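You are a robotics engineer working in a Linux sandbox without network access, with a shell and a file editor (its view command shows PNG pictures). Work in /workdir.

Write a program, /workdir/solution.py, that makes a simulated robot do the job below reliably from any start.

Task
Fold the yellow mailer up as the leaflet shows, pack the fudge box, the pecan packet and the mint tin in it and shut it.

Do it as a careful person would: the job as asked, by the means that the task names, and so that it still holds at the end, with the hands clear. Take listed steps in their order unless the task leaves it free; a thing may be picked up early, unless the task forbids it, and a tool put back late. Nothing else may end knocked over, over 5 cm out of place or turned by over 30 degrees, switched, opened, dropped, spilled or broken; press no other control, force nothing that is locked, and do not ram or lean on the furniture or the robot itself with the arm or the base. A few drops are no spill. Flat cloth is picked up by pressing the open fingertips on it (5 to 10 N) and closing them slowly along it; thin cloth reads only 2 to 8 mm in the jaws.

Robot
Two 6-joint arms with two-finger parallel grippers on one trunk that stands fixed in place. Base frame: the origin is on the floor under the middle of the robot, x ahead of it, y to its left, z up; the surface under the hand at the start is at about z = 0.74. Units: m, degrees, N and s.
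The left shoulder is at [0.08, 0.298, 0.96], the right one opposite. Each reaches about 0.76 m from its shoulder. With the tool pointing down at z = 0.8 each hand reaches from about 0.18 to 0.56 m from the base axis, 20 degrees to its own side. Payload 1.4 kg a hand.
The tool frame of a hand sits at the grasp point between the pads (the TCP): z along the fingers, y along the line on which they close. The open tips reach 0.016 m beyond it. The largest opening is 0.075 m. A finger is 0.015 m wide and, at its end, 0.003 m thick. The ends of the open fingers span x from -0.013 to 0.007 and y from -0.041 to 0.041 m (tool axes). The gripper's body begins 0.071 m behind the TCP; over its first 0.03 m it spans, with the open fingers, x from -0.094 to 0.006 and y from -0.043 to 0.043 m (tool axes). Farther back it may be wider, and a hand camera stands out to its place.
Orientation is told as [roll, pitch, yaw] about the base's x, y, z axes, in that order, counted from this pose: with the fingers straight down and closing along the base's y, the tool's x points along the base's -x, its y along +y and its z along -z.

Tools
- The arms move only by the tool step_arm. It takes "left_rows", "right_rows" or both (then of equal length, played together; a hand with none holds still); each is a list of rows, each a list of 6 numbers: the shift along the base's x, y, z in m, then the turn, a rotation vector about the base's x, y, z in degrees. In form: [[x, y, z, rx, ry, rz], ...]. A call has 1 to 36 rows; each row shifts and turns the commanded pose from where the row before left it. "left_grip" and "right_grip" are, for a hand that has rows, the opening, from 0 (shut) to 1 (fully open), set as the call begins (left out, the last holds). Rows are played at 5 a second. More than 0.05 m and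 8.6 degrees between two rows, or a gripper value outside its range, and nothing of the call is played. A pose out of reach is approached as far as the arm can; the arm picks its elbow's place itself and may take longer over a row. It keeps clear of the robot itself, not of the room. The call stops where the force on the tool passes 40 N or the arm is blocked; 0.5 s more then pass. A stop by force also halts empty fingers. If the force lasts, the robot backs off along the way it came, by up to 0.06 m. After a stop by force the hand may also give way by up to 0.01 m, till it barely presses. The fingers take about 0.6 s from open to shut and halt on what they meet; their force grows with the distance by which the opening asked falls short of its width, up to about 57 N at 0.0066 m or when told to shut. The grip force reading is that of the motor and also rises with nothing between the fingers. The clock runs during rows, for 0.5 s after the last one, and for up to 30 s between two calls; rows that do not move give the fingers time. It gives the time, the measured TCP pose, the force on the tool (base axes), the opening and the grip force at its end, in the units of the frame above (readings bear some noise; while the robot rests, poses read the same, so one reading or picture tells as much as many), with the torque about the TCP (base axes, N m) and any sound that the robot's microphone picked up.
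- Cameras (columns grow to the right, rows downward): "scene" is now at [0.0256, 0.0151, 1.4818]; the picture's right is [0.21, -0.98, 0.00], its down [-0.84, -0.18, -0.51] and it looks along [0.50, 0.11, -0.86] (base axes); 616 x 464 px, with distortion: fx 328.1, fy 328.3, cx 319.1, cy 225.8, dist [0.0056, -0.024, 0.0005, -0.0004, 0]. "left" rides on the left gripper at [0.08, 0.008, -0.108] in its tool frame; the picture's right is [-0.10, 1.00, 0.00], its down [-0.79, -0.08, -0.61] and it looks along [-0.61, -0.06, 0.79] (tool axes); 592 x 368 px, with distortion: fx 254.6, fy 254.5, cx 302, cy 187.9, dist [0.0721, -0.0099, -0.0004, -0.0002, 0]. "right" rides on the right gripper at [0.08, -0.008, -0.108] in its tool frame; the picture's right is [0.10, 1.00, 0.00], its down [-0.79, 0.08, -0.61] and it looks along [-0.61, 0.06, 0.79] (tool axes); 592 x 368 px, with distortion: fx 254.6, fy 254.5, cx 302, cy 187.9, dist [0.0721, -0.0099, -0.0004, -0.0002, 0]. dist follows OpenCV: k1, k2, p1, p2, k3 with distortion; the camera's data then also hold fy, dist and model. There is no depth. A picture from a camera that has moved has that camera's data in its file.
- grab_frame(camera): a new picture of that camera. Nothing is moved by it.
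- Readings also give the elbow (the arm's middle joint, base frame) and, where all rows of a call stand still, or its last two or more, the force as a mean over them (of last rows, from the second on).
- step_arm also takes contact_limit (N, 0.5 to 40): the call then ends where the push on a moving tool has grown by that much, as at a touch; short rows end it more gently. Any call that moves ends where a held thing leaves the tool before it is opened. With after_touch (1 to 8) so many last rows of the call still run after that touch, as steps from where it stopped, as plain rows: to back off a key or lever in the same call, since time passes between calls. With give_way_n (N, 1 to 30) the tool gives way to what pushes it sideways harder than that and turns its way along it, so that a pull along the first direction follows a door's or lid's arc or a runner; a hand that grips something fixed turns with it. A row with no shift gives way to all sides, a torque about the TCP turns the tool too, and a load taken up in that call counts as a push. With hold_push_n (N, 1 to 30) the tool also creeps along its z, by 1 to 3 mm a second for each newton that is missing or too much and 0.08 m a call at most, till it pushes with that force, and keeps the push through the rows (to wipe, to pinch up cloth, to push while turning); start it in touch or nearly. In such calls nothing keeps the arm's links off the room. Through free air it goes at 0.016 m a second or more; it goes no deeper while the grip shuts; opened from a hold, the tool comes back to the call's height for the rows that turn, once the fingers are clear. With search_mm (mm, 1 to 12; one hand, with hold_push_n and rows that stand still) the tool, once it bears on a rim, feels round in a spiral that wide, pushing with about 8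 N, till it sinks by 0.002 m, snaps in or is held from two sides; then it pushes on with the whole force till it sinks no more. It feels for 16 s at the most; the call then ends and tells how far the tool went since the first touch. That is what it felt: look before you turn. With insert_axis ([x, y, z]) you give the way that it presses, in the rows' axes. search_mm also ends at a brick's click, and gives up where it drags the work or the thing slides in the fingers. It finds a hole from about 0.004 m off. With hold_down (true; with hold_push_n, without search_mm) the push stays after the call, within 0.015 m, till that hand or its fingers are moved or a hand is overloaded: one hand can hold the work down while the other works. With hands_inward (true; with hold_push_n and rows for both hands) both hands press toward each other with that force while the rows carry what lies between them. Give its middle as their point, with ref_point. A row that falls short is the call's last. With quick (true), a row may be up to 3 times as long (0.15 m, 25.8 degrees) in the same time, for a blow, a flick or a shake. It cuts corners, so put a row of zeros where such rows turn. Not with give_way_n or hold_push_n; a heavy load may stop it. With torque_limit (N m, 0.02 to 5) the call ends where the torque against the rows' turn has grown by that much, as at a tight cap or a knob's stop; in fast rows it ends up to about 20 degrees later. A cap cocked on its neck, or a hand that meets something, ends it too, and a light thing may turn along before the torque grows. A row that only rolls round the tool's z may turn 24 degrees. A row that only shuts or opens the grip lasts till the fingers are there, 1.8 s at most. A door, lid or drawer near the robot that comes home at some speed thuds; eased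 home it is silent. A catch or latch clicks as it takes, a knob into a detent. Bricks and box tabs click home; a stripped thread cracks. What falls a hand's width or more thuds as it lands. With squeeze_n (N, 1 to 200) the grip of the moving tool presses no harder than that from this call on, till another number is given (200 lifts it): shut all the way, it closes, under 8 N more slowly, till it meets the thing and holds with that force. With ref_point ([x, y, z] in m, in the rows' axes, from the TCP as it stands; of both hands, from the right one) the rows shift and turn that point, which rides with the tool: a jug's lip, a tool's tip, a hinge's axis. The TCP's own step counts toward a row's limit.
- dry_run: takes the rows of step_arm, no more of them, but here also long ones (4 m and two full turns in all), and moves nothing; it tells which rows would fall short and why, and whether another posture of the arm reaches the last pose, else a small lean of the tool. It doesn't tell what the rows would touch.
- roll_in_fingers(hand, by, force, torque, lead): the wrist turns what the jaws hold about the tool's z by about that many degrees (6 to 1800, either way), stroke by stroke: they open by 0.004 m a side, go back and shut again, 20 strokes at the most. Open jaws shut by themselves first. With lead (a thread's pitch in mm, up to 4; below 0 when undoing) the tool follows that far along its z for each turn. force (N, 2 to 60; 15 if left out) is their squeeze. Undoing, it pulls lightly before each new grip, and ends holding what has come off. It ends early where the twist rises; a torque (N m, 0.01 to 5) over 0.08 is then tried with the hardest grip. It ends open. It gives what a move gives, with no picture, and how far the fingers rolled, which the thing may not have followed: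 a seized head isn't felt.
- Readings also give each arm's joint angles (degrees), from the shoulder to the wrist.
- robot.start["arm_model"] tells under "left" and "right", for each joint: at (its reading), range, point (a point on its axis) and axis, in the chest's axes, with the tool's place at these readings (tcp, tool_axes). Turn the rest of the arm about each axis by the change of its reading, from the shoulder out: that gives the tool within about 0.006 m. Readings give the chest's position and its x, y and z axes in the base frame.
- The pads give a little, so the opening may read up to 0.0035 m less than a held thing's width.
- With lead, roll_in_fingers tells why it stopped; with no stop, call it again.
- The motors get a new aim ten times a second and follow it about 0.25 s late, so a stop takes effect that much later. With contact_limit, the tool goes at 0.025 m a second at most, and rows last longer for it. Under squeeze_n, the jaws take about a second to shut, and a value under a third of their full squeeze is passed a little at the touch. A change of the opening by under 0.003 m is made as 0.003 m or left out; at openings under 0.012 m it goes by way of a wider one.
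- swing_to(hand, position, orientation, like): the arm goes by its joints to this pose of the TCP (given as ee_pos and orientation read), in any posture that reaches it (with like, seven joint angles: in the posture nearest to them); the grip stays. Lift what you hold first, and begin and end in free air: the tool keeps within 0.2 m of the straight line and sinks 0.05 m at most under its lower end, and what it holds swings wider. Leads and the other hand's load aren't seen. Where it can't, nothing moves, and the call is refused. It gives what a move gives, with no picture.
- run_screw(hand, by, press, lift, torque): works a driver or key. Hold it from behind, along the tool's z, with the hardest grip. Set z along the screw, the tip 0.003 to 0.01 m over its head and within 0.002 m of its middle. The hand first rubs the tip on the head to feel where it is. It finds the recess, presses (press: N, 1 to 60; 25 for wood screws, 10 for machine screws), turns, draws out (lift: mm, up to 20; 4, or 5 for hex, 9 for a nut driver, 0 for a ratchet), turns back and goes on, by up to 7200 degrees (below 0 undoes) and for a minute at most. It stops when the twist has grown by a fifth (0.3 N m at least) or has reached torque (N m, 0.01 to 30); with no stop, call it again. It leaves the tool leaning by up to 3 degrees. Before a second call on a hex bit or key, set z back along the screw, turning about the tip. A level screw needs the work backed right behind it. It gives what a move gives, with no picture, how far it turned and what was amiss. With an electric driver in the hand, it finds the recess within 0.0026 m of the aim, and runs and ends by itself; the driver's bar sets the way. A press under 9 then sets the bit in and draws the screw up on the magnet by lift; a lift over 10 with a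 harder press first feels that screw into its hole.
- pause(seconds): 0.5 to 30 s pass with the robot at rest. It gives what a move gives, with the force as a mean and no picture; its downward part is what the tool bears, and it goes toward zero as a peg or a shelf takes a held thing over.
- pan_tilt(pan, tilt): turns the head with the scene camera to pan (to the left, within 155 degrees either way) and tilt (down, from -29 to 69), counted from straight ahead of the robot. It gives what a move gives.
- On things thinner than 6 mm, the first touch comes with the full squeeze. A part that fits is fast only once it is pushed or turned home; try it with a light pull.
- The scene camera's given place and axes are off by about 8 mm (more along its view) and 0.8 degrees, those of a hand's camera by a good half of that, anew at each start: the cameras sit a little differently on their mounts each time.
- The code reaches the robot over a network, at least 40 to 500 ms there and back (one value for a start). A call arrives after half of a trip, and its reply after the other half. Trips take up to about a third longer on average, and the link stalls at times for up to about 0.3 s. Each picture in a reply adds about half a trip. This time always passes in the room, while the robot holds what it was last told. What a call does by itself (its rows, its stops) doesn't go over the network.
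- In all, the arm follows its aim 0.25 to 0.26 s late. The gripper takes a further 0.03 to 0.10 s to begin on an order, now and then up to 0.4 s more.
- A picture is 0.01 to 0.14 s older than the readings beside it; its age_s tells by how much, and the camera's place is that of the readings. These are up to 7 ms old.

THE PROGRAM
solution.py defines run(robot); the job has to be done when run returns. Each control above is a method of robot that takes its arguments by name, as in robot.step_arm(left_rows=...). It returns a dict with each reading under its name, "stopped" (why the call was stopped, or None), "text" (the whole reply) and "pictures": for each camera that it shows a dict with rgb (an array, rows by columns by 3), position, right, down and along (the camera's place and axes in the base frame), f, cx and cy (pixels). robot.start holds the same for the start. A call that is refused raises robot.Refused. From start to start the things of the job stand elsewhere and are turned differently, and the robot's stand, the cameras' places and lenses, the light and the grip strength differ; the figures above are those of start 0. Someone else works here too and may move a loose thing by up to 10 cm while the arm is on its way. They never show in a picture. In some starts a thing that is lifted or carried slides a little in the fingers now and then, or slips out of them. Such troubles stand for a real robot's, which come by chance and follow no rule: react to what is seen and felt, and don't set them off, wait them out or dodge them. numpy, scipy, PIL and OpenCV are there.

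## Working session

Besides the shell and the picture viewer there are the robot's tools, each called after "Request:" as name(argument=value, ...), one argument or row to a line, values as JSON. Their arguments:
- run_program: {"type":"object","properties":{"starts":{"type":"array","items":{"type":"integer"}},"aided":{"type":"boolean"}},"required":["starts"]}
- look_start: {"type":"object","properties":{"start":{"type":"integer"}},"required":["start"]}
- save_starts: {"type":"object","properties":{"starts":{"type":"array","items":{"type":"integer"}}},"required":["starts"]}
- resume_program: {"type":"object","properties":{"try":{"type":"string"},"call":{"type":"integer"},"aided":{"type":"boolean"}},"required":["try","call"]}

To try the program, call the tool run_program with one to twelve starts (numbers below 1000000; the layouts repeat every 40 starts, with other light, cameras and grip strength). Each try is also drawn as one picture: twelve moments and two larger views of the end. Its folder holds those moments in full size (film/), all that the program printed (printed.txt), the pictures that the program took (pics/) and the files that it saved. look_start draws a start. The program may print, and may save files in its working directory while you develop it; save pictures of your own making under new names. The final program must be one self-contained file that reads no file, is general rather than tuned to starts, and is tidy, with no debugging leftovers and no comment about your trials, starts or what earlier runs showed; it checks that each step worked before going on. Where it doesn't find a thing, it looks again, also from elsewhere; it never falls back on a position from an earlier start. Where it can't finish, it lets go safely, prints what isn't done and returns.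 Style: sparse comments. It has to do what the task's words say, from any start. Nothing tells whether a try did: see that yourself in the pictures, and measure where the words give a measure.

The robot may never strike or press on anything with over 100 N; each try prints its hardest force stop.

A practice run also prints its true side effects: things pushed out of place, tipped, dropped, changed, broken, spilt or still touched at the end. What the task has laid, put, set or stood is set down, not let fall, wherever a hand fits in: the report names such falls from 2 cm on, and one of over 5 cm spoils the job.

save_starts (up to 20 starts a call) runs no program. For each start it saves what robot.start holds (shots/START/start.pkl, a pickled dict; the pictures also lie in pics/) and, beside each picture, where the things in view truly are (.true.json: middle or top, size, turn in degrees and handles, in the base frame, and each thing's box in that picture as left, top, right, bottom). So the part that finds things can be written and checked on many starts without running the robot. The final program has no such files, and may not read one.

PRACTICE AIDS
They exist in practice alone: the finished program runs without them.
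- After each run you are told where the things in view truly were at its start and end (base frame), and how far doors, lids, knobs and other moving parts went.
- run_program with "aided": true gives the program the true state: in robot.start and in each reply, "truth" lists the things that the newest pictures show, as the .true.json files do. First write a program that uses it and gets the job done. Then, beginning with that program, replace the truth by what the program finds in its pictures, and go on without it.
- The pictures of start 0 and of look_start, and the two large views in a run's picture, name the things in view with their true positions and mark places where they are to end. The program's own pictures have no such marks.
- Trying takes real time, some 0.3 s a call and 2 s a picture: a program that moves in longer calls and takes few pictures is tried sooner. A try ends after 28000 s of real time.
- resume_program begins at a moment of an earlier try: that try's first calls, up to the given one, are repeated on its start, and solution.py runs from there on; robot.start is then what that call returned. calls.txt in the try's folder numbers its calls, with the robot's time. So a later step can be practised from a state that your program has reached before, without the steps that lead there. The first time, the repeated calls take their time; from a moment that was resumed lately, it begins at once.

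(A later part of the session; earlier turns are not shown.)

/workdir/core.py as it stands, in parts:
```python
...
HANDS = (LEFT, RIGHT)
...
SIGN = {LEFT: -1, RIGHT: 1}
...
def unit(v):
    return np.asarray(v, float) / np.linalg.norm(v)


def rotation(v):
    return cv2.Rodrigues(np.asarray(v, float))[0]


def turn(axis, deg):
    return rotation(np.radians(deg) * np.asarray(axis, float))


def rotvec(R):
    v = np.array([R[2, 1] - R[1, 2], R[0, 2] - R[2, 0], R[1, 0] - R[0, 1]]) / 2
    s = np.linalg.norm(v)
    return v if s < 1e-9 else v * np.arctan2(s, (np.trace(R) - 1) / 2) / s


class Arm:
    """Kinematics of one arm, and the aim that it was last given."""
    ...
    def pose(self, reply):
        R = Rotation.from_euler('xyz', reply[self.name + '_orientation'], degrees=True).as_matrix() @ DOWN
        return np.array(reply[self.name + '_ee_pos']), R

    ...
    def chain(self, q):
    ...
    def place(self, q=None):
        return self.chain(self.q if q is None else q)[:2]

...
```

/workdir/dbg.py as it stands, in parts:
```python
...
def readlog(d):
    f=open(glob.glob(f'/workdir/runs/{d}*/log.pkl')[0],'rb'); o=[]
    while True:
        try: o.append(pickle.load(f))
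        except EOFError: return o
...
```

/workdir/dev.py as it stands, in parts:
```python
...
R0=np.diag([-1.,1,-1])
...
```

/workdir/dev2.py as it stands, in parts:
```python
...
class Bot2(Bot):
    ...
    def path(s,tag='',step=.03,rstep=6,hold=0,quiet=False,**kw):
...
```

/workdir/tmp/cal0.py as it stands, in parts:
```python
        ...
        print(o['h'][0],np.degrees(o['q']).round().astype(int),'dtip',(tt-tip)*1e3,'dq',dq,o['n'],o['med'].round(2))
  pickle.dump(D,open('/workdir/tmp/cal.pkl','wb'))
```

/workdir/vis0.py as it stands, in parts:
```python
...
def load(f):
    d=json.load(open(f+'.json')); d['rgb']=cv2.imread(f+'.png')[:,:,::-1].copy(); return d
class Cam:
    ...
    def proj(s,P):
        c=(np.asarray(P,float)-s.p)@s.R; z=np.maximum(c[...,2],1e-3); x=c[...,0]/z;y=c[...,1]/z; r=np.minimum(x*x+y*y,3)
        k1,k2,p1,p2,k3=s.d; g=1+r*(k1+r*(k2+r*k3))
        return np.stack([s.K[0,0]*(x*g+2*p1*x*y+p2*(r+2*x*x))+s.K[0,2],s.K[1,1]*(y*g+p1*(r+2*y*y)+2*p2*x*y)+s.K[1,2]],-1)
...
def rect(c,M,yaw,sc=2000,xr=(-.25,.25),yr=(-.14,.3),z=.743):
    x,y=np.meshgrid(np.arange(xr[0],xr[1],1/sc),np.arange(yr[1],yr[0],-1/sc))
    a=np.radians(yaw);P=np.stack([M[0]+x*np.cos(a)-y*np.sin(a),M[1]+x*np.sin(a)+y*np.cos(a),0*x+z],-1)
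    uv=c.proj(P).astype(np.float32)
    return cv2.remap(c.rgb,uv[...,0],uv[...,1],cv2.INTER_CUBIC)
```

```bash
cd /workdir && cat > tmp/cal1.py <<'E'
import sys; sys.path.insert(0,'/workdir')
from dbg import *
from scipy.optimize import least_squares
np.set_printoptions(precision=1,suppress=True,linewidth=200)
D=pickle.load(open('/workdir/tmp/cal.pkl','rb'))
def grav(A,q):
    tip,R,ax,lev=A.chain(q); com=tip+R@[-.035,0,-.13]
    t=(lev+np.cross(ax,com-tip))@(-Z)*10
    return t
def feats(o):
    A=o['A']; t=grav(A,o['q']); return t,np.tanh(t/.05),A.drag
def fit(mode,show=False):
    runs=[(r,h) for r in D for h in HANDS if any(o['h']==h for o in D[r])]
    O={k:[o for o in D[k[0]] if o['h']==k[1]] for k in runs}
    for k in O:
        for o in O[k]: o['ft']=feats(o); o['nom']=o['A'].place(o['q'])
    def res(x,out=None):
        sh=x[:18].reshape(3,6); r=[sh.ravel()/(np.repeat(mode,6)*10+1e-4)]
        for i,k in enumerate(runs):
            v=x[18+15*i:33+15*i]; r+=[v[:6]/2,v[6:9]/4,v[9:12]/.4,v[12:15]/[.7,.7,.2]]
            for o in O[k]:
                A=o['A']; t0,R0=o['nom']
                q=o['q']+np.radians(v[:6]+sum(s*f for s,f in zip(sh,o['ft'])))
                tip,R=A.place(q)
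                cp=R0.T@(o['p0']-t0)+v[6:9]*1e-3; cR=rotation(np.radians(v[9:12]))@R0.T@o['R0']
                Rt=o['R']@cR.T; tt=o['p']-Rt@cp
                M=np.array([*o['M'],.74]); Rm=turn(Z,v[14]); tt=M+Rm@(tt-M)+[v[12]*1e-3,v[13]*1e-3,0]; Rt=Rm@Rt
                e=np.r_[(tip-tt)*1e3,np.degrees(rotvec(R@Rt.T))]
                r.append(e/[1,1,1,.4,.4,.4])
                if out is not None: out.append((k,e,(tt-t0)*1e3,o))
        return np.concatenate(r)
    x=least_squares(res,np.zeros(18+15*len(runs))+1e-3,max_nfev=8).x; out=[]; res(x,out)
    E=np.array([o[1] for o in out]); print(mode,'rms',np.sqrt((E**2).mean(0)).round(2).tolist()); print(x[:18].reshape(3,6).round(2).tolist())
    if show:
        for i,k in enumerate(runs): print(k,x[18+15*i:33+15*i])
        for k,e,d,o in out: print(k[0][4:],k[1][0],e,d,o['ft'][0],o['ft'][2])
for m in ([0,0,0],[1,0,0],[1,1,0]): fit(m)
fit([1,1,1],len(sys.argv)>1)
E
python3 tmp/cal1.py 1
```

```text
[0, 0, 0] rms [4.33, 3.51, 5.96, 0.84, 1.9, 1.29]
[[0.0, 0.0, -0.0, -0.0, 0.0, 0.0], [0.0, 0.0, -0.0, -0.0, 0.0, 0.0], [0.0, 0.0, -0.0, 0.0, -0.0, 0.0]]
[1, 0, 0] rms [4.39, 3.27, 4.75, 0.86, 1.98, 1.3]
[[0.0, 0.24, -0.27, -0.05, 0.02, 0.0], [0.0, 0.0, -0.0, -0.0, 0.0, 0.0], [0.0, 0.0, -0.0, 0.0, -0.0, 0.0]]
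[1, 1, 0] rms [4.32, 3.32, 4.72, 0.85, 1.96, 1.3]
[[0.0, 0.22, -0.21, -0.03, 0.01, 0.0], [0.0, 0.09, -0.12, -0.14, 0.15, 0.01], [0.0, 0.0, -0.0, 0.0, 0.0, 0.0]]
[1, 1, 1] rms [4.23, 3.37, 4.63, 0.84, 1.89, 1.31]
[[0.0, 0.18, -0.12, -0.03, 0.01, 0.0], [0.0, 0.08, -0.07, -0.12, 0.14, 0.01], [0.03, 0.08, -0.07, 0.32, 0.02, 0.06]]
('022_start0', 'left') [ 0.   0.3 -0.  -0.2 -0.   0.1 -0.1  0.   0.1 -0.  -0.1 -0.1 -0.   0.  -0. ]
('022_start3', 'left') [ 0.1 -0.4 -0.1 -0.1 -0.2  0.1  0.  -0.  -0.   0.1 -0.2 -0.   0.   0.  -0.1]
('022_start23', 'left') [ 0.1  0.1 -0.  -0.2  0.2 -0.2  0.   0.   0.  -0.2 -0.   0.1  0.  -0.   0.1]
('022_start13', 'left') [-0.3  0.1  0.1  0.1  0.1  0.2 -0.   0.  -0.  -0.  -0.  -0.2 -0.  -0.  -0.2]
start0 l [ 6.9  6.6  2.3 -0.5 -0.9 -0.9] [-4.8 -7.7 -8.3] [0.  3.9 2.4 0.2 0.2 0. ] [ 1.  1.  1. -1. -1. -1.]
start0 l [ 6.9  6.7  7.4 -0.1 -0.4 -1.3] [ -4.4  -8.6 -11.1] [ 0.   3.2  2.3  0.2 -0.   0. ] [ 1.  1.  1. -1.  1.  1.]
start0 l [ 3.7  8.8  1.7 -0.2 -0.7 -0.5] [-0.4 -9.7 -6.2] [0.  3.8 2.8 0.6 0.1 0. ] [-1.  1.  1. -1. -1.  1.]
start0 l [ 0.8  8.8  3.9  0.3 -0.5 -0.6] [  2.1 -10.   -6.9] [ 0.   3.3  2.6  0.8 -0.   0. ] [-1.  1.  1. -1.  1.  1.]
start0 l [-4.5  7.   1.   0.2 -0.8 -0.2] [ 8.1 -7.4 -5. ] [ 0.   3.4  2.6  0.4  0.2 -0. ] [-1.  1.  1. -1. -1.  1.]
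start0 l [-4.5  4.4  2.9 -0.4 -0.2 -1.2] [ 5.9 -4.8 -7.7] [ 0.   3.3  2.1 -0.1  0.2 -0. ] [ 1.  1.  1. -1. -1.  1.]
start0 l [-5.2  2.1  4.5 -0.   0.3 -1.6] [  6.4  -2.8 -10. ] [ 0.   3.7  2.2 -0.1  0.  -0. ] [ 1.  1.  1. -1.  1.  1.]
start0 l [-5.7  1.   8.5 -0.1  0.  -1.2] [  8.5  -3.3 -11.2] [ 0.   2.8  2.4  0.2  0.  -0. ] [ 1.  1.  1. -1.  1.  1.]
start0 l [-4.2 -1.   8.8 -0.1  0.7 -1.1] [  6.4  -0.2 -13.2] [ 0.   3.3  2.3 -0.1  0.  -0. ] [-1.  1.  1. -1. -1.  1.]
start0 l [-5.  -6.1  4.4  0.2 -0.2 -0.7] [  6.7   3.2 -10.9] [ 0.   4.1  2.5  0.1  0.  -0. ] [ 1.  1.  1. -1.  1.  1.]
start0 l [-5.  -3.4 10.4  0.5 -0.4 -0.5] [  7.5   2.1 -14. ] [ 0.   3.1  2.2  0.5  0.3 -0. ] [-1.  1.  1. -1. -1.  1.]
start0 l [-8.1  0.3  6.   0.2  0.4 -1.6] [  9.5  -0.3 -12.1] [ 0.   3.7  2.   0.1  0.1 -0. ] [-1.  1.  1. -1.  1. -1.]
start0 l [-8.7  0.5  5.   0.3  0.4 -1.6] [ 10.   -0.5 -11.1] [ 0.   3.7  2.   0.1  0.1 -0. ] [-1.  1.  1. -1.  1. -1.]
start0 l [-8.8  0.8  4.5  0.5  0.5 -1.5] [ 10.1  -0.7 -10.6] [ 0.   3.7  2.   0.1  0.1 -0. ] [-1.  1.  1. -1.  1. -1.]
start3 l [ 6.9 -1.2 -5.8  1.5  1.2 -0.7] [-2.9 -2.1  7.1] [0.  3.8 2.8 0.6 0.1 0. ] [ 1.  1.  1. -1. -1. -1.]
start3 l [ 7.  -0.3 -5.8  1.8  1.3  0.2] [-2.8 -2.9  8.2] [ 0.   3.3  2.7  0.8 -0.   0. ] [-1.  1.  1. -1.  1.  1.]
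start3 l [ 4.7  0.7 -5.7  0.8  1.2 -0.5] [ 0.  -2.5  6.6] [ 0.   3.4  2.6  0.4  0.2 -0. ] [-1.  1.  1. -1. -1.  1.]
start3 l [ 9.7  0.2  1.5  1.5  1.  -1. ] [-9.1 -5.5 -3.2] [ 0.   4.3  2.6  0.2 -0.1  0. ] [ 1.  1.  1. -1.  1.  1.]
start3 l [ 2.2 -0.1 -3.5  0.5  1.6 -1. ] [ 1.  -1.4  2.9] [ 0.   3.3  2.1 -0.1  0.2 -0. ] [-1.  1.  1. -1. -1.  1.]
start3 l [ 1.9  1.  -2.   0.9  1.9 -1.4] [ 1.1 -3.6  0.9] [ 0.   3.7  2.2 -0.1  0.  -0. ] [ 1.  1.  1. -1.  1.  1.]
start3 l [ 5.9  2.3 -1.8  1.1  0.8 -1.2] [-2.2 -6.7  2.9] [ 0.   2.8  2.4  0.2  0.  -0. ] [ 1.  1.  1. -1.  1.  1.]
start3 l [ 4.2 -5.5 -7.5  0.7  0.5  0.6] [-1.5  3.3  6.2] [ 0.   4.4  2.5  0.4  0.4 -0.1] [-1.  1.  1. -1. -1.  1.]
start3 l [ 3.5  3.   0.4  0.9  1.7 -1.6] [-0.8 -6.1 -0.8] [ 0.   3.4  2.3 -0.1  0.  -0. ] [ 1.  1.  1. -1.  1.  1.]
start3 l [ 4.1 -4.3 -4.6  1.7  0.5 -0. ] [-1.5  0.   4.2] [ 0.   4.4  2.8  0.6  0.  -0. ] [ 1.  1.  1. -1.  1.  1.]
start3 l [ 5.3  2.1  2.5  1.2  0.9 -1.2] [-3.7 -6.8 -3.7] [ 0.   4.1  2.5  0.1  0.  -0. ] [ 1.  1.  1. -1.  1.  1.]
start3 l [ 0.4  0.6 -1.5  1.   1.3 -1.5] [ 2.2 -3.5 -0.7] [ 0.   4.4  2.3  0.1  0.1 -0. ] [-1.  1.  1. -1. -1. -1.]
start3 l [-0.4 -0.1 -0.7  1.2  2.1 -1.2] [ 2.9 -2.8 -1.5] [ 0.   4.4  2.3  0.1  0.1 -0. ] [-1.  1.  1. -1. -1. -1.]
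start3 l [-0.7  0.9 -1.6  1.4  1.9 -1.3] [ 3.3 -3.8 -0.7] [ 0.   4.4  2.3  0.1  0.1 -0. ] [-1.  1.  1. -1. -1. -1.]
start23 l [-4.4  4.  -5.5 -1.6  2.8 -0.1] [ 8.6 -5.3  3.1] [0.  3.7 2.8 0.6 0.1 0. ] [ 1.  1.  1. -1. -1. -1.]
start23 l [ -2.    2.4 -10.8  -1.8   2.5   0.1] [ 5.8 -3.5  9.9] [ 0.   3.3  2.7  0.8 -0.   0. ] [-1.  1.  1. -1.  1.  1.]
start23 l [ 1.8  1.8  3.9 -1.7  2.9  0.7] [ 2.8 -1.7 -6.7] [ 0.   3.4  2.6  0.4  0.2 -0. ] [-1.  1.  1. -1. -1.  1.]
start23 l [-2.7 -1.8 -0.2  0.   3.1  1.3] [ 4.4 -1.5 -4.8] [ 0.   4.3  2.6  0.2 -0.1  0. ] [ 1.  1.  1. -1.  1.  1.]
start23 l [ 2.9 -1.4  7.8 -1.4  3.3  1.2] [ -0.3   1.7 -11.8] [ 0.   3.3  2.1 -0.1  0.2 -0. ] [-1.  1.  1. -1. -1.  1.]
start23 l [ 0.9 -4.2  1.8 -1.2  2.9  0.9] [ 1.5  3.9 -6. ] [ 0.   3.7  2.2 -0.1  0.  -0. ] [ 1.  1.  1. -1.  1.  1.]
start23 l [ 0.7 -1.8  6.  -0.7  3.1  0.6] [ 3.1 -0.3 -7.6] [ 0.   2.8  2.4  0.2  0.  -0. ] [ 1.  1.  1. -1.  1.  1.]
start23 l [ 4.7  3.9  6.4 -0.6  3.5  1. ] [ -2.   -4.5 -12.5] [ 0.   4.4  2.5  0.4  0.4 -0.1] [-1.  1.  1. -1. -1.  1.]
start23 l [ 3.5 -1.8  7.7 -0.4  3.7  0.9] [ -0.5   0.6 -11.1] [ 0.   3.4  2.3 -0.1  0.  -0. ] [ 1.  1.  1. -1.  1.  1.]
start23 l [-0.5 -3.7  1.7 -0.3  2.9  0.8] [ 3.5  1.9 -6.3] [ 0.   4.4  2.8  0.6  0.  -0. ] [ 1.  1.  1. -1.  1.  1.]
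start23 l [ 2.4 -2.   7.7  0.1  3.5  1.1] [  0.2  -0.8 -12.7] [ 0.   4.1  2.5  0.1  0.  -0. ] [ 1.  1.  1. -1.  1.  1.]
start23 l [ 0.7 -1.3  5.1 -0.6  3.8  0.6] [  1.4   1.2 -11.8] [ 0.   4.5  2.4  0.1  0.1 -0. ] [-1.  1.  1. -1. -1. -1.]
start23 l [ 0.2 -0.7  4.4 -0.5  3.7  0.6] [  1.8   0.6 -11.1] [ 0.   4.5  2.4  0.1  0.1 -0. ] [-1.  1.  1. -1. -1. -1.]
start23 l [ 0.2  0.7  3.3 -0.3  3.7  0.6] [  1.7  -0.7 -10. ] [ 0.   4.5  2.4  0.1  0.1 -0. ] [-1.  1.  1. -1. -1. -1.]
start13 l [ 3.8  0.8  0.6  0.3 -2.1 -1.8] [-1.   1.  -4.9] [0.  3.8 2.8 0.6 0.1 0. ] [ 1.  1.  1. -1. -1. -1.]
start13 l [ 2.8  2.4  2.5  0.9 -1.7 -1. ] [-0.5 -0.5 -5.4] [ 0.   3.3  2.7  0.8 -0.   0. ] [-1.  1.  1. -1.  1.  1.]
start13 l [ 2.8  4.1 -2.1  0.2 -1.9 -1.6] [-0.1 -2.  -1.3] [ 0.   3.4  2.6  0.4  0.2 -0. ] [-1.  1.  1. -1. -1.  1.]
start13 l [ 2.7 -4.6 -0.6 -0.4 -0.4 -1.7] [-0.7  4.6 -5.3] [ 0.   4.3  2.6  0.2 -0.1  0. ] [ 1.  1.  1. -1.  1.  1.]
start13 l [ 0.3  2.7 -3.1 -0.6 -1.2 -1.8] [ 0.6 -0.7 -0.7] [ 0.   3.4  2.1 -0.1  0.2 -0. ] [-1.  1.  1. -1. -1.  1.]
start13 l [-0.   0.4 -3.1 -0.2 -0.3 -2.3] [ 0.5  1.3 -1.1] [ 0.   3.6  2.2 -0.1  0.  -0. ] [ 1.  1.  1. -1.  1.  1.]
start13 l [ 0.4 -1.1  0.2 -0.4 -1.  -2.3] [ 2.1  1.3 -2.5] [ 0.   2.8  2.3  0.2  0.  -0. ] [ 1.  1.  1. -1.  1.  1.]
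start13 l [-0.2 -0.  -2.8 -0.3 -2.4 -0.7] [ 2.6  2.2 -3.7] [ 0.   4.4  2.5  0.4  0.4 -0.1] [-1.  1.  1. -1. -1.  1.]
start13 l [ 0.7 -0.5 -0.3 -0.6 -0.  -2.5] [ 1.2  1.6 -3.1] [ 0.   3.3  2.3 -0.1  0.  -0. ] [ 1.  1.  1. -1.  1.  1.]
start13 l [-1.9 -5.4 -0.1  0.3 -1.3 -1.4] [ 4.5  6.7 -5.7] [ 0.   4.4  2.9  0.6  0.  -0. ] [ 1.  1.  1. -1.  1.  1.]
start13 l [-0.7 -2.  -0.6 -0.9 -0.5 -2.3] [ 3.3  1.9 -4.7] [ 0.   4.1  2.5  0.1  0.  -0. ] [ 1.  1.  1. -1.  1.  1.]
start13 l [-3.6 -2.8 -0.5 -0.5 -0.1 -2.3] [ 5.1  5.6 -6.8] [ 0.   4.7  2.4  0.1  0.1 -0. ] [-1.  1.  1. -1. -1. -1.]
start13 l [-4.1 -2.8 -0.8 -0.4  0.5 -2.2] [ 5.5  5.7 -6.6] [ 0.   4.7  2.4  0.1  0.1 -0. ] [-1.  1.  1. -1. -1. -1.]
start13 l [-4.3 -1.7 -2.1 -0.2  0.5 -2.2] [ 5.7  4.6 -5.3] [ 0.   4.7  2.4  0.1  0.1 -0. ] [-1.  1.  1. -1. -1. -1.]
```

```bash
cd /workdir && python3 - <<'E'
s=open('tmp/cal1.py').read()
s=s.replace("x=least_squares(res,np.zeros(18+15*len(runs))+1e-3,max_nfev=8).x;","x=gn(res,np.zeros(18+15*len(runs)));")
s=s.replace("def fit(mode","""def gn(f,x):
    for _ in range(2):
        r=f(x); J=np.array([(f(x+1e-4*e)-r)/1e-4 for e in np.eye(len(x))]).T; x=x-np.linalg.lstsq(J,r,rcond=None)[0]
    return x
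def fit(mode""")
s=s.replace("        for k,e,d,o in out: print(k[0][4:],k[1][0],e,d,o['ft'][0],o['ft'][2])\n","        for k in runs: print(k,np.array([np.linalg.norm(e[:3]) for kk,e,d,o in out if kk==k]))\n")
open('tmp/cal1.py','w').write(s)
E
python3 tmp/cal1.py 1
```

```text
[0, 0, 0] rms [1.65, 1.62, 2.01, 0.26, 0.37, 0.4]
[[0.0, 0.0, 0.0, -0.0, 0.0, -0.0], [-0.0, -0.0, 0.0, -0.0, 0.0, -0.0], [0.0, -0.0, 0.0, 0.0, -0.0, -0.0]]
[1, 0, 0] rms [1.54, 1.52, 1.69, 0.27, 0.43, 0.41]
[[0.0, 0.29, 0.44, -0.81, 0.67, -1.3], [-0.0, -0.0, 0.0, -0.0, 0.0, -0.0], [0.0, -0.0, 0.0, 0.0, -0.0, -0.0]]
[1, 1, 0] rms [1.34, 1.62, 1.67, 0.3, 0.42, 0.37]
[[0.0, 0.32, 0.41, -0.46, -1.19, 4.98], [0.0, -1.71, 0.36, -0.1, 0.5, -0.39], [0.0, -0.0, 0.0, 0.0, -0.0, -0.0]]
[1, 1, 1] rms [1.3, 1.63, 1.66, 0.31, 0.39, 0.35]
[[0.0, 0.33, 0.4, -0.44, -2.06, 4.26], [0.0, -0.87, 0.21, -0.11, 0.37, -0.34], [0.03, -0.87, 0.21, 1.72, -0.17, -0.07]]
('022_start0', 'left') [ 0.1  0.6 -0.6  1.   0.4  1.6 -8.2  2.4  9.1  0.3 -0.2 -0.1 -0.6 -0.2  0.3]
('022_start3', 'left') [ 0.1 -0.4  0.7 -1.8 -0.8  1.2 -0.8 -1.4 -3.2 -0.3 -0.2 -0.   2.  -1.6 -0.1]
('022_start23', 'left') [ 1.3 -0.7  1.  -2.   2.6 -0.9  2.4  4.8  5.4  0.1  0.1 -0.1  0.7  0.2 -0.4]
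('022_start13', 'left') [-0.5  0.5 -1.2  2.6  0.4  2.4 -3.3  0.1  3.5  0.1 -0.2 -0.1 -0.7  0.5  0. ]
('022_start0', 'left') [2.  1.7 2.2 0.8 1.6 2.3 1.4 3.3 3.9 3.5 4.6 1.8 1.8 2.1]
('022_start3', 'left') [3.2 2.5 3.3 4.9 1.3 1.5 2.6 3.3 2.3 3.9 4.2 1.7 3.1 2.5]
('022_start23', 'left') [3.2 3.2 4.1 3.9 1.3 1.9 2.3 2.2 2.9 3.8 4.  1.9 1.5 1.6]
('022_start13', 'left') [2.4 1.2 2.3 2.6 0.6 1.3 1.7 2.2 2.3 3.6 2.1 1.4 1.7 2.1]
```

```bash
cd /workdir && python3 - <<'E'
from PIL import Image
fs=['runs/022_start3/pics/024_left.png','runs/022_start3/pics/046_left.png']
import glob
fs=[sorted(glob.glob(f'runs/022_start{s}/pics/*_left.png'))[i] for s,i in ((23,8),(3,6),(0,12),(3,12))]
W=Image.new('RGB',(1400,1000))
for k,f in enumerate(fs[:2]): W.paste(Image.open(f).rotate(180).crop((150,80,430,230)).resize((1120//8*5,600//8*5),Image.BICUBIC),(700*k,0))
for k,f in enumerate(fs[2:]): W.paste(Image.open(f).rotate(180).crop((240,130,340,220)).resize((700,630),Image.BICUBIC),(700*k,375))
W.save('tmp/m.png')
E
python3 - <<'E'
import pickle,numpy as np,sys
sys.path.insert(0,'/workdir')
from core import *
np.set_printoptions(precision=4,suppress=True)
for s in (0,1,2,3):
    st=pickle.load(open(f'/workdir/shots/{s}/start.pkl','rb'))
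    for h in HANDS:
        A=Arm(st,h); p,R=A.pose(st); c=st['pictures'][h]
        print(s,h,R.T@(np.array(c['position'])-p),R.T@c['right'],R.T@c['along'],c['f'],c['cx'],c['cy'],c['rgb'].shape, c.get('dist'))
    c=st['pictures']['scene']; print(c['rgb'].shape,c['f'],c['position'],c.keys())
E
```

```text
0 left [ 0.0798  0.0084 -0.1082] [-0.0978  0.9951 -0.0008] [-0.6084 -0.0593  0.7914] 254.6 302.0 187.9 (368, 592, 3) [ 0.0721 -0.0099 -0.0004 -0.0002  0.    ]
0 right [ 0.0798 -0.0085 -0.1083] [ 0.0963  0.9953 -0.0007] [-0.6085  0.0596  0.7913] 254.6 302.0 187.9 (368, 592, 3) [ 0.0721 -0.0099 -0.0004 -0.0002  0.    ]
(464, 616, 3) 328.1 [0.0256 0.0151 1.4818] dict_keys(['position', 'right', 'down', 'along', 'f', 'cx', 'cy', 'fy', 'dist', 'model', 'age_s', 'rgb'])
1 left [ 0.0795  0.0077 -0.1084] [-0.0988  0.995   0.0007] [-0.609  -0.0609  0.7908] 254.6 302.0 187.9 (368, 592, 3) [ 0.0721 -0.0099 -0.0004 -0.0002  0.    ]
1 right [ 0.0804 -0.008  -0.1086] [ 0.0974  0.9952 -0.0001] [-0.6084  0.0596  0.7914] 254.6 302.0 187.9 (368, 592, 3) [ 0.0721 -0.0099 -0.0004 -0.0002  0.    ]
(464, 616, 3) 290.3 [ 0.025  -0.0017  1.4797] dict_keys(['position', 'right', 'down', 'along', 'f', 'cx', 'cy', 'fy', 'dist', 'model', 'age_s', 'rgb'])
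2 left [ 0.0796  0.0072 -0.1084] [-0.0985  0.9952 -0.0015] [-0.6091 -0.0591  0.7909] 254.6 302.0 187.9 (368, 592, 3) [ 0.0721 -0.0099 -0.0004 -0.0002  0.    ]
2 right [ 0.0802 -0.0077 -0.1084] [ 0.0975  0.9952 -0.0016] [-0.6094  0.0609  0.7905] 254.6 302.0 187.9 (368, 592, 3) [ 0.0721 -0.0099 -0.0004 -0.0002  0.    ]
(464, 616, 3) 299.1 [0.0193 0.0034 1.4747] dict_keys(['position', 'right', 'down', 'along', 'f', 'cx', 'cy', 'fy', 'dist', 'model', 'age_s', 'rgb'])
3 left [ 0.0797  0.0074 -0.1082] [-0.0972  0.9953  0.0016] [-0.6095 -0.0609  0.7904] 254.6 302.0 187.9 (368, 592, 3) [ 0.0721 -0.0099 -0.0004 -0.0002  0.    ]
3 right [ 0.0806 -0.0075 -0.1086] [0.0979 0.9953 0.0006] [-0.6102  0.0596  0.79  ] 254.6 302.0 187.9 (368, 592, 3) [ 0.0721 -0.0099 -0.0004 -0.0002  0.    ]
(464, 616, 3) 297.9 [0.0246 0.0014 1.4793] dict_keys(['position', 'right', 'down', 'along', 'f', 'cx', 'cy', 'fy', 'dist', 'model', 'age_s', 'rgb'])
```

View /workdir/tmp/m.png

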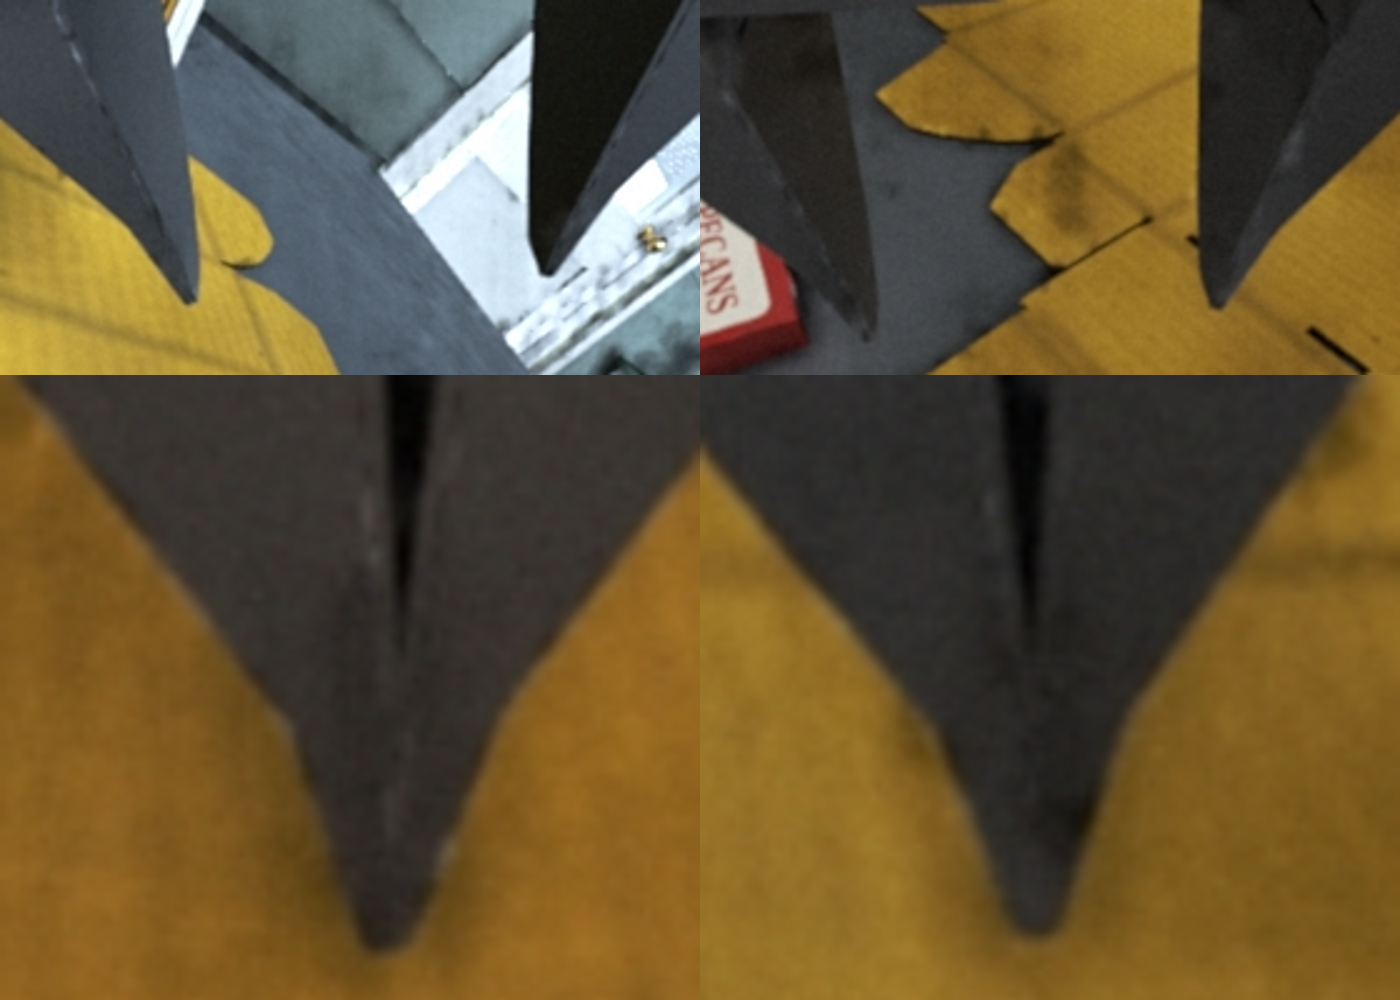

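```bash
cd /workdir && python3 - <<'E'
import sys; sys.path.insert(0,'/workdir')
from dbg import *; from vis0 import *; import model
D=pickle.load(open('tmp/cal.pkl','rb'))
sc=2600; acc=0;W=0
ims=[];ws=[]
for r in D:
  for o in D[r]:
    if o['h']=='scene': continue
    c=Cam(load(o['f'])); c.p,c.R=o['p'],o['R']
    im=rect(c,o['M'],o['yaw'],sc,z=.7427).astype(np.float32)
    x,y=np.meshgrid(np.arange(-.25,.25,1/sc),np.arange(.3,-.14,-1/sc)); P=np.stack([x,y,0*x],-1)@turn(Z,o['yaw']).T+[*o['M'],.7427]
    uv=c.proj(P); d=np.linalg.norm(P-c.p,axis=-1); ok=(uv[...,0]>2)&(uv[...,0]<589)&(uv[...,1]>2)&(uv[...,1]<365)&((P-c.p)@c.R[:,2]>.02)
    ok&=~((uv[...,1]>150)&(abs(uv[...,0]-300)<30+(uv[...,1]-150)*1.0+70))
    w=ok*((c.p[2]-.74)/d**3)**3
    acc=acc+im*w[...,None];W=W+w
im=(acc/(W[...,None]+1e-9)).astype(np.uint8)
im=np.ascontiguousarray(im)
for n,p in model.PAN.items():
    for a in p['poly']: cv2.circle(im,(int((a[0]+.25)*sc*16),int((.3-a[1])*sc*16)),24,(255,0,255),-1,cv2.LINE_AA,4)
cv2.imwrite('tmp/m.png',im[:,:,::-1])
E
```

```text
(no output)
```

View /workdir/tmp/m.png

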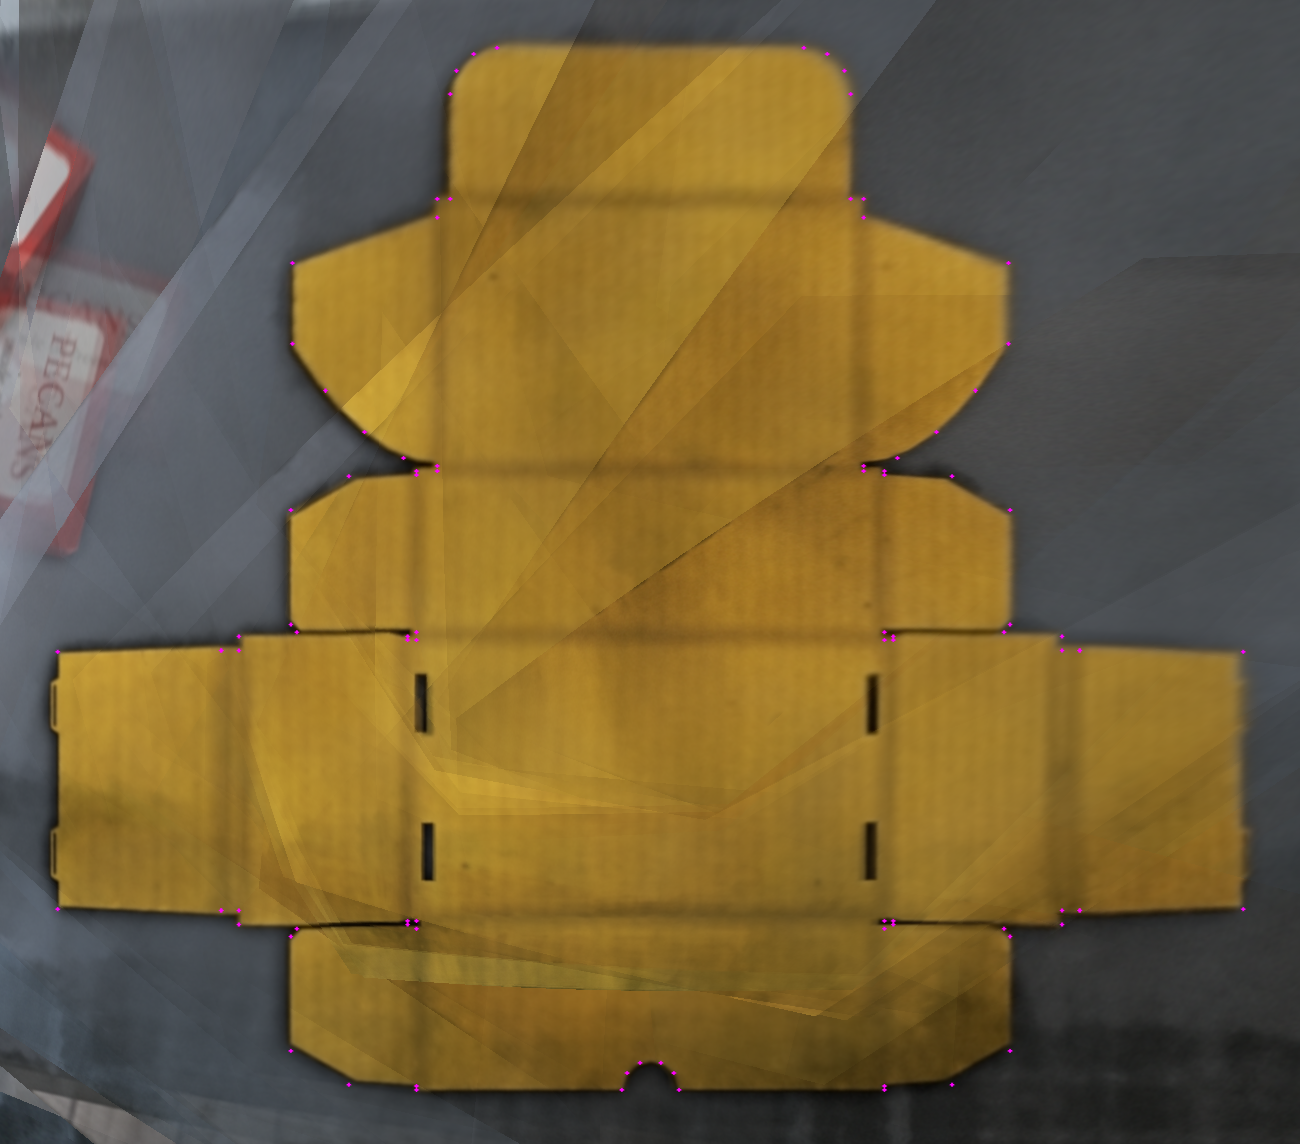

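```bash
cd /workdir && cat > see.py <<'E'
from core import *
from scipy.ndimage import map_coordinates

TABLE = .74
MM = .001
HALF = 1.35


def mirrored(half):
    return half + [(-x, y) for x, y in half[::-1]]


def make_panels():
    """Each panel's parent, a point and the direction of its crease, and its outline, in mm on the flat blank."""
    panels = {
        'base': (None, (0, 0), X, mirrored([(93.4, -54), (93.4, 54)])),
        'front': ('base', (0, -54), -X, mirrored([(4, -108.6), (9, -112.5), (11, -119), (90, -119), (90, -54)])),
        'back': ('base', (0, 54), X, mirrored([(90, 54), (90, 119)])),
        'lid': ('back', (0, 119), X, mirrored([(82, 119), (82, 223.7)])),
        'flap': ('lid', (0, 223.7), X, mirrored([(77, 223.7), (77, 264), (74.6, 273), (68, 279.4), (59, 281.8)]))}
    ear = [(90, 57), (136, 57), (138.3, 60), (138.3, 104), (116, 117), (90, 117.5)]
    wing = [(82, 121), (95, 124), (110, 134), (125, 150), (137.7, 168), (137.7, 199), (82, 216.5)]
    for side, s in SIGN.items():
        for name, parent, outline in (
                ('front ear', 'front', [(x, -y) for x, y in ear]), ('back ear', 'back', ear), ('wing', 'lid', wing),
                ('wall', 'base', [(93.4, -55.4), (158.3, -55.4), (158.3, 55.4), (93.4, 55.4)]),
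                ('rim', side + ' wall', [(158.3, -50.8), (165.1, -50.8), (165.1, 50.8), (158.3, 50.8)]),
                ('liner', side + ' rim', [(165.1, -50.8), (228, -49.5), (228, 49.5), (165.1, 50.8)])):
            panels[f'{side} {name}'] = parent, (s * outline[0][0], 0), -s * Y, [(s * x, y) for x, y in outline]
    for name, (parent, point, axis, outline) in panels.items():
        order = 1 if cv2.contourArea(np.float32(outline), True) > 0 else -1
        panels[name] = parent, np.r_[point, 0.], axis, np.c_[outline[::order], np.zeros(len(outline))]
    return panels


PANELS = make_panels()


def fold(angles):
    """Each panel's axes and origin in the mailer's frame."""
    frames = {'base': (np.eye(3), HALF * Z)}
    for name, (parent, point, axis, _) in PANELS.items():
        if parent:
            (R, t), bend = frames[parent], turn(axis, angles.get(name, 0))
            frames[name] = R @ bend, t + R @ (point - bend @ point)
    return frames


def border(outline, step=4):
    """Points along an outline, with the outward directions."""
    points, normals = [], []
    for a, b in zip(outline, np.roll(outline, -1, 0)):
        n = max(1, int(np.linalg.norm(b - a) / step))
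        points += [a + (b - a) * (k + .5) / n for k in range(n)]
        normals += [np.cross(unit(b - a), Z)] * n
    return np.array(points), np.array(normals)


BORDERS = {name: border(panel[3]) for name, panel in PANELS.items()}


def least_squares(residuals, x, rounds=3):
    for _ in range(rounds):
        r = residuals(x)
        J = np.array([residuals(x + 1e-5 * e) - r for e in np.eye(len(x))]).T / 1e-5
        w = (1 + r ** 2 / 4) ** -.5
        x = x - np.linalg.lstsq(J * w[:, None], r * w, rcond=None)[0]
    return x


class View:
    """A picture with its camera."""

    def __init__(self, picture):
        self.rgb = picture['rgb']
        self.p = np.array(picture['position'], float)
        self.R = Rotation.from_matrix(np.array([picture[k] for k in ('right', 'down', 'along')]).T).as_matrix()
        self.told = self.p, self.R
        self.K = np.array([[picture['f'], 0, picture['cx']], [0, picture.get('fy', picture['f']), picture['cy']], [0, 0, 1.]])
        self.dist = np.array(picture.get('dist', [0] * 5), float)
        r, g, b = np.moveaxis(self.rgb.astype(np.float32), 2, 0)
        self.yellow = np.minimum(r, 1.4 * g) - b
        self.share = self.yellow / (np.maximum(r, g) + 12)
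        self.hidden = np.zeros(r.shape, np.uint8)

    def project(self, points):
        c = (points - self.p) @ self.R
        x, y = np.moveaxis(c[..., :2] / np.maximum(c[..., 2:], .001), -1, 0)
        k1, k2, p1, p2, k3 = self.dist
        r = np.minimum(x * x + y * y, 3)
        gain = 1 + r * (k1 + r * (k2 + r * k3))
        bent = np.stack([x * gain + 2 * p1 * x * y + p2 * (r + 2 * x * x), y * gain + 2 * p2 * x * y + p1 * (r + 2 * y * y)], -1)
        return np.clip(bent * np.diag(self.K)[:2] + self.K[:2, 2], -3000, 3000)

    def on_plane(self, pixels, z):
        flat = cv2.undistortPoints(np.array(pixels, float).reshape(-1, 1, 2), self.K, self.dist).reshape(-1, 2)
        rays = np.c_[flat, np.ones(len(flat))] @ self.R.T
        return self.p + rays * (z - self.p[2]) / rays[:, 2:]

    def sample(self, image, pixels, outside=0):
        return map_coordinates(image, [pixels[..., 1], pixels[..., 0]], order=1, cval=outside, output=np.float32)

    def clear(self, pixels):
        return self.sample(self.hidden, pixels, 1) == 0

    def apex(self, near):
        """Where a fingertip ends in front of the card, close to that pixel."""
        u, v = np.meshgrid(near[0] + np.arange(-30, 30, .25), near[1] + np.arange(-26, 26, .25))
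        yellow = self.sample(self.yellow, np.stack([u, v], -1))
        card = self.sample(self.share, np.stack([u, v], -1)) > .45
        if card.mean() < .5:
            return None
        level = cv2.blur(yellow * card, (41, 41)) / (cv2.blur(np.float32(card), (41, 41)) + 1e-6)
        labels = cv2.connectedComponents(np.uint8(yellow <= np.maximum(.55 * level, 15)))[1]
        finger = labels == np.bincount(labels[-1][labels[-1] > 0], minlength=2)[1:].argmax() + 1
        if not finger.any():
            return None
        top = v[finger].min()
        end, stem = finger & (v < top + 1.5), finger & (abs(v - top - 6) < .5)
        if top < v.min() + 2 or not stem.any() or np.ptp(u[stem]) > 14 or abs(u[stem].mean() - u[end].mean()) > 4:
            return None
        return np.array([u[end].mean(), top])


def flat_shape(yaw, cell=4, size=300):
    image = np.zeros((2 * size // cell + 1,) * 2, np.float32)
    for panel in PANELS.values():
        cv2.fillPoly(image, [np.int32((panel[3] @ turn(Z, yaw).T + size)[:, :2] / cell * 16)], 1, shift=4)
    return image


def find_blank(view, middle, reach, yaws, cell=4):
    """The place and turn at which the flat blank covers the yellow best, and the share of it that is seen yellow."""
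    span = MM * cell * np.arange(-((reach + 300) // cell), (reach + 300) // cell + 1)
    x, y = np.meshgrid(middle[0] + span, middle[1] + span)
    pixels = view.project(np.stack([x, y, np.full(x.shape, TABLE + .0027)], -1))
    evidence = np.float32(np.where(view.sample(view.share, pixels) > .42, 1, -.4) * view.clear(pixels))
    best = -np.inf,
    for yaw in yaws:
        shape = flat_shape(yaw, cell)
        _, score, _, (i, j) = cv2.minMaxLoc(cv2.matchTemplate(evidence, shape, cv2.TM_CCORR))
        best = max(best, (score / shape.sum(), x[0, i + 300 // cell], y[j + 300 // cell, 0], yaw))
    return np.array([best[1], best[2], TABLE]), best[3], best[0]


def flat_outline():
    shape = flat_shape(0, 1)
    points, normals = map(np.concatenate, zip(*BORDERS.values()))
    outside = [shape[tuple(np.int32(np.round(points + d * normals + 300))[:, 1::-1].T)] == 0 for d in (2, 4, 6)]
    free = np.all(outside, 0)
    return points[free] + 2 * HALF * Z, normals[free]


OUTLINE = flat_outline()


def match_outline(view, points, normals, reach):
    """For points of the card's outline: the nearby edge of the yellow, its direction, and which were found."""
    pixels = view.project(points)
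    along = view.project(points + MM * np.cross(Z, normals)) - pixels
    across = along[:, ::-1] * [1, -1] / (np.linalg.norm(along, axis=1)[:, None] + 1e-9)
    across *= np.sign(((view.project(points + MM * normals) - pixels) * across).sum(1))[:, None]
    steps = np.arange(-reach - 3, reach + 3.1, .5)
    line = pixels[:, None] + across[:, None] * steps[:, None]
    yellow, share = view.sample(view.yellow, line), view.sample(view.share, line)
    rows = np.arange(len(points))[:, None]
    window = (yellow[:, 4:-8] - yellow[:, 8:-4]).argmax(1)[:, None] + np.arange(1, 12)
    slope = yellow[rows, window]
    offset = steps[window[:, 0]] + .5 * np.clip((slope - slope[:, -1:]) / (slope[:, :1] - slope[:, -1:] + .001), 0, 1).sum(1) - .25
    found = (share[rows, window][:, 0] > .45) & (share[rows, window][:, -1] < .3) & view.clear(line[rows, window]).all(1) & view.clear(pixels)
    return pixels + across * offset[:, None], across, found


def place_camera(view, t, R):
    """Moves the camera to where it sees the flat blank as pictured; tells how much of the outline fits."""
    points, normals = t + MM * OUTLINE[0] @ R.T, OUTLINE[1] @ R.T
    p, axes, x = view.p, view.R, np.zeros(6)

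    def residuals(x):
        view.p, view.R = p + .02 * x[:3], rotation(.05 * x[3:]) @ axes
        return np.r_[((view.project(points[found]) - edge[found]) * across[found]).sum(1) / max(.4, reach / 8), x]
    for reach in (16, 10, 6, 3, 3):
        edge, across, found = match_outline(view, points, normals, reach)
        x = least_squares(residuals, x)
        misfit = residuals(x)[:-6]
    return int((abs(misfit) < 2.5).sum())
E
cat > tmp/cal2.py <<'E'
import sys; sys.path.insert(0,'/workdir')
from dbg import *
from see import *
from vis0 import load
import time
np.set_printoptions(precision=1,suppress=True,linewidth=200)
D=pickle.load(open('/workdir/tmp/cal.pkl','rb'))
def hide(v,tip,R,w):
    for s in (-1,1):
        P=np.array([(x,s*(w/2+y),-u) for u,x0,th in ((-.006,-.018,.008),(.05,-.06,.024),(.075,-.11,.04),(.11,-.11,.045)) for x in (x0,.012) for y in (-.005,th)])
        cv2.fillConvexPoly(v.hidden,cv2.convexHull(np.int32(v.project(tip+P@R.T))),1)
    P=np.array([(x,y,-u) for u in (.07,.11) for x in (-.11,.012) for y in (-.08,.08)])
    cv2.fillConvexPoly(v.hidden,cv2.convexHull(np.int32(v.project(tip+P@R.T))),1)
ims=[]
for r in D:
  for o in D[r]:
    v=View(load(o['f'])); t=np.r_[o['M'],.74]; t0=time.time()
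    if o['h']=='scene':
        print(r,find_blank(v,(.42,0),300,range(0,360,4)),t,o['yaw'],time.time()-t0); continue
    tip,R=o['A'].place(o['q']); w=o['rep'][o['h']+'_grip_width']
    C=[tip+R@[.0065,s*(w/2+.001)*(w>.01),0] for s in ((-1,1) if w>.01 else (1,))]
    o['apex']=[(R.T@(c-tip),v.apex(v.project(c)),v.project(c)) for c in C]
    hide(v,tip,R,w)
    t2,yaw,sc=find_blank(v,t,40,o['yaw']+np.arange(-8,9,2))
    dR=turn(Z,o['yaw']-yaw); v.p=t+dR@(v.p-t2); v.R=dR@v.R
    n=place_camera(v,t,turn(Z,o['yaw']))
    print(n,o['n'],(v.p-o['p'])*1e3,[None if a is None else (a-p) for c,a,p in o['apex']],round(time.time()-t0,2))
    o['p'],o['R'],o['n']=v.p,v.R,n
    im=v.rgb.copy(); im[v.hidden>0]//=2
    for p in v.project(t+MM*OUTLINE[0]@turn(Z,o['yaw']).T): cv2.circle(im,tuple(np.int32(p*16)),12,(255,0,255),-1,cv2.LINE_AA,4)
    ims.append(im)
cv2.imwrite('/workdir/tmp/m.png',np.vstack([np.hstack(ims[i:i+2]) for i in (0,4,12)])[:,:,::-1])
pickle.dump(D,open('/workdir/tmp/cal2.pkl','wb'))
E
python3 tmp/cal2.py
```

```text
022_start0 (array([0.4, 0.1, 0.7]), 272, np.float32(0.9465123)) [0.4 0.1 0.7] -89.0 0.2389848232269287
88 140 [-1.7  1.4  1.2] [array([-5.2, -3.8])] 0.04
87 163 [-0.8  3.6  3.3] [array([-14.7,  -3.8]), array([ 4.2, -5.2])] 0.04
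100 147 [ 1.5 -0.5 -0.7] [None] 0.04
118 179 [ 0.6 -0.1 -0. ] [array([-13.3,  -3.2]), None] 0.04
200 254 [-0.8 -0.9  1.3] [None] 0.04
84 192 [ 0.1  0.2 -0. ] [None, array([ 5.4, -5.2])] 0.04
131 220 [-2.   0.4 -1. ] [array([-4.1, -4.8])] 0.04
107 232 [-0.3  1.3 -0.7] [array([-13.1,  -3. ]), array([ 6.4, -5.2])] 0.04
189 297 [-1.4  0.3 -0.9] [array([-4.2, -4. ])] 0.05
134 205 [-1.5  0.2 -2. ] [None, array([ 5.4, -4.5])] 0.04
80 111 [-2.  -2.5 -0.2] [None] 0.04
40 131 [-9.7 17.1 10.9] [array([-3.9, -3.5])] 0.04
35 127 [-8.4 20.   9.6] [array([-3.9, -4.2])] 0.03
35 127 [-9.2 18.2 10.1] [array([-3.9, -3.8])] 0.03
022_start3 (array([0.4, 0. , 0.7]), 280, np.float32(0.95249206)) [ 0.4 -0.   0.7] -82.0 0.23665571212768555
146 230 [ 0.1 -0.2  0.5] [None] 0.04
193 326 [-0.2  0.7 -0.9] [array([ 0.8, -0.8]), None] 0.04
227 298 [-0.9 -0.5 -0.5] [None] 0.04
142 164 [0.6 0.1 1.1] [None, None] 0.04
153 297 [-1.7 -0.2 -0.5] [array([ 1.4, -1.2])] 0.04
150 272 [-1.3 -0.2 -0.3] [array([-0.8,  0.8]), None] 0.04
198 295 [-0.4  0.1  0. ] [array([ 1.9, -1. ])] 0.04
91 138 [-1.9  0.5  0.7] [None, array([ 3.7, -2.2])] 0.04
193 280 [ 0.3  0.6 -0.1] [array([ 1.5, -1.5])] 0.04
173 208 [0.5 1.5 0.2] [None, array([ 3.9, -1.2])] 0.04
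193 257 [-0.8  0.5 -0.7] [array([ 2.2, -1.2])] 0.04
64 154 [1.  3.9 0.3] [array([ 1.2, -1.2])] 0.04
53 128 [0.6 2.2 2.8] [array([ 1.9, -1.8])] 0.04
54 126 [0.2 2.9 2.2] [array([ 1.5, -1.5])] 0.04
022_start23 (array([ 0.4, -0. ,  0.7]), 264, np.float32(0.9448863)) [0.4 0.  0.7] -94.0 0.23874139785766602
141 227 [-0.   0.1  0.1] [array([-7.3, 13.5])] 0.04
174 341 [ 0.4 -0.   0.2] [array([-11.6,  12.2]), None] 0.04
239 311 [0.4 0.3 0. ] [None] 0.04
147 181 [ 0.9 -0.1  1.9] [None, None] 0.04
156 297 [ 0.  -0.4  0.8] [array([-9.8, 11.5])] 0.04
125 271 [-1.2 -0.3 -1.9] [array([-13.6,  11.8]), array([-5.4, 12. ])] 0.04
181 304 [-0.4  0.1 -0.7] [array([-9.3, 12.5])] 0.04
116 135 [0.1 0.2 1.9] [None, array([-5.5, 11.8])] 0.04
189 293 [0.  0.4 0.3] [array([-9.3, 11.8])] 0.04
180 228 [ 0.6  1.9 -0. ] [None, array([-5.6, 12.5])] 0.04
210 291 [-0.8  0.8 -0.7] [array([-9.2, 11.5])] 0.04
44 144 [-0.2 24.7  5.9] [array([-9., 12.])] 0.03
40 138 [-1.4 27.3  5.1] [array([-9.3, 11.8])] 0.03
39 140 [-1.7 28.7  6.1] [array([-8.8, 11.2])] 0.03
022_start13 (array([ 0.4, -0. ,  0.7]), 284, np.float32(0.9721718)) [ 0.4 -0.   0.7] -77.0 0.2264871597290039
163 245 [0.3 0.1 0. ] [array([-1.3, -2.5])] 0.04
183 315 [0.3 0.1 0.6] [array([-4.9, -1.8]), array([ 29.4, -24. ])] 0.04
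246 315 [0.2 0.1 0. ] [array([-1.5, -1.2])] 0.04
142 169 [ 1.2 -1.9  3.4] [None, array([ 2.3, -2.5])] 0.04
152 289 [1.1 0.1 0.5] [array([-2.2, -1.8])] 0.04
140 246 [-0.9 -0.3  0.5] [array([-5.1, -0.2]), None] 0.04
145 286 [0.5 0.5 1.2] [array([-1.8, -1.5])] 0.04
127 149 [-1.1  0.5  1.9] [None, array([ 1.1, -1.5])] 0.04
173 269 [-0.2 -0.6  0.2] [array([-2. , -1.2])] 0.04
179 225 [-0.2 -0.   0.1] [None, array([ 1.5, -1. ])] 0.04
212 305 [-1.1  1.3 -2. ] [array([-1.8, -1.2])] 0.04
48 138 [-3.   1.8  5.3] [array([-1.9, -1.2])] 0.03
45 120 [0.2 0.9 4.3] [array([-1.6, -1.2])] 0.03
44 119 [-0.2  0.3  5.7] [array([-1.6, -1.2])] 0.03
```

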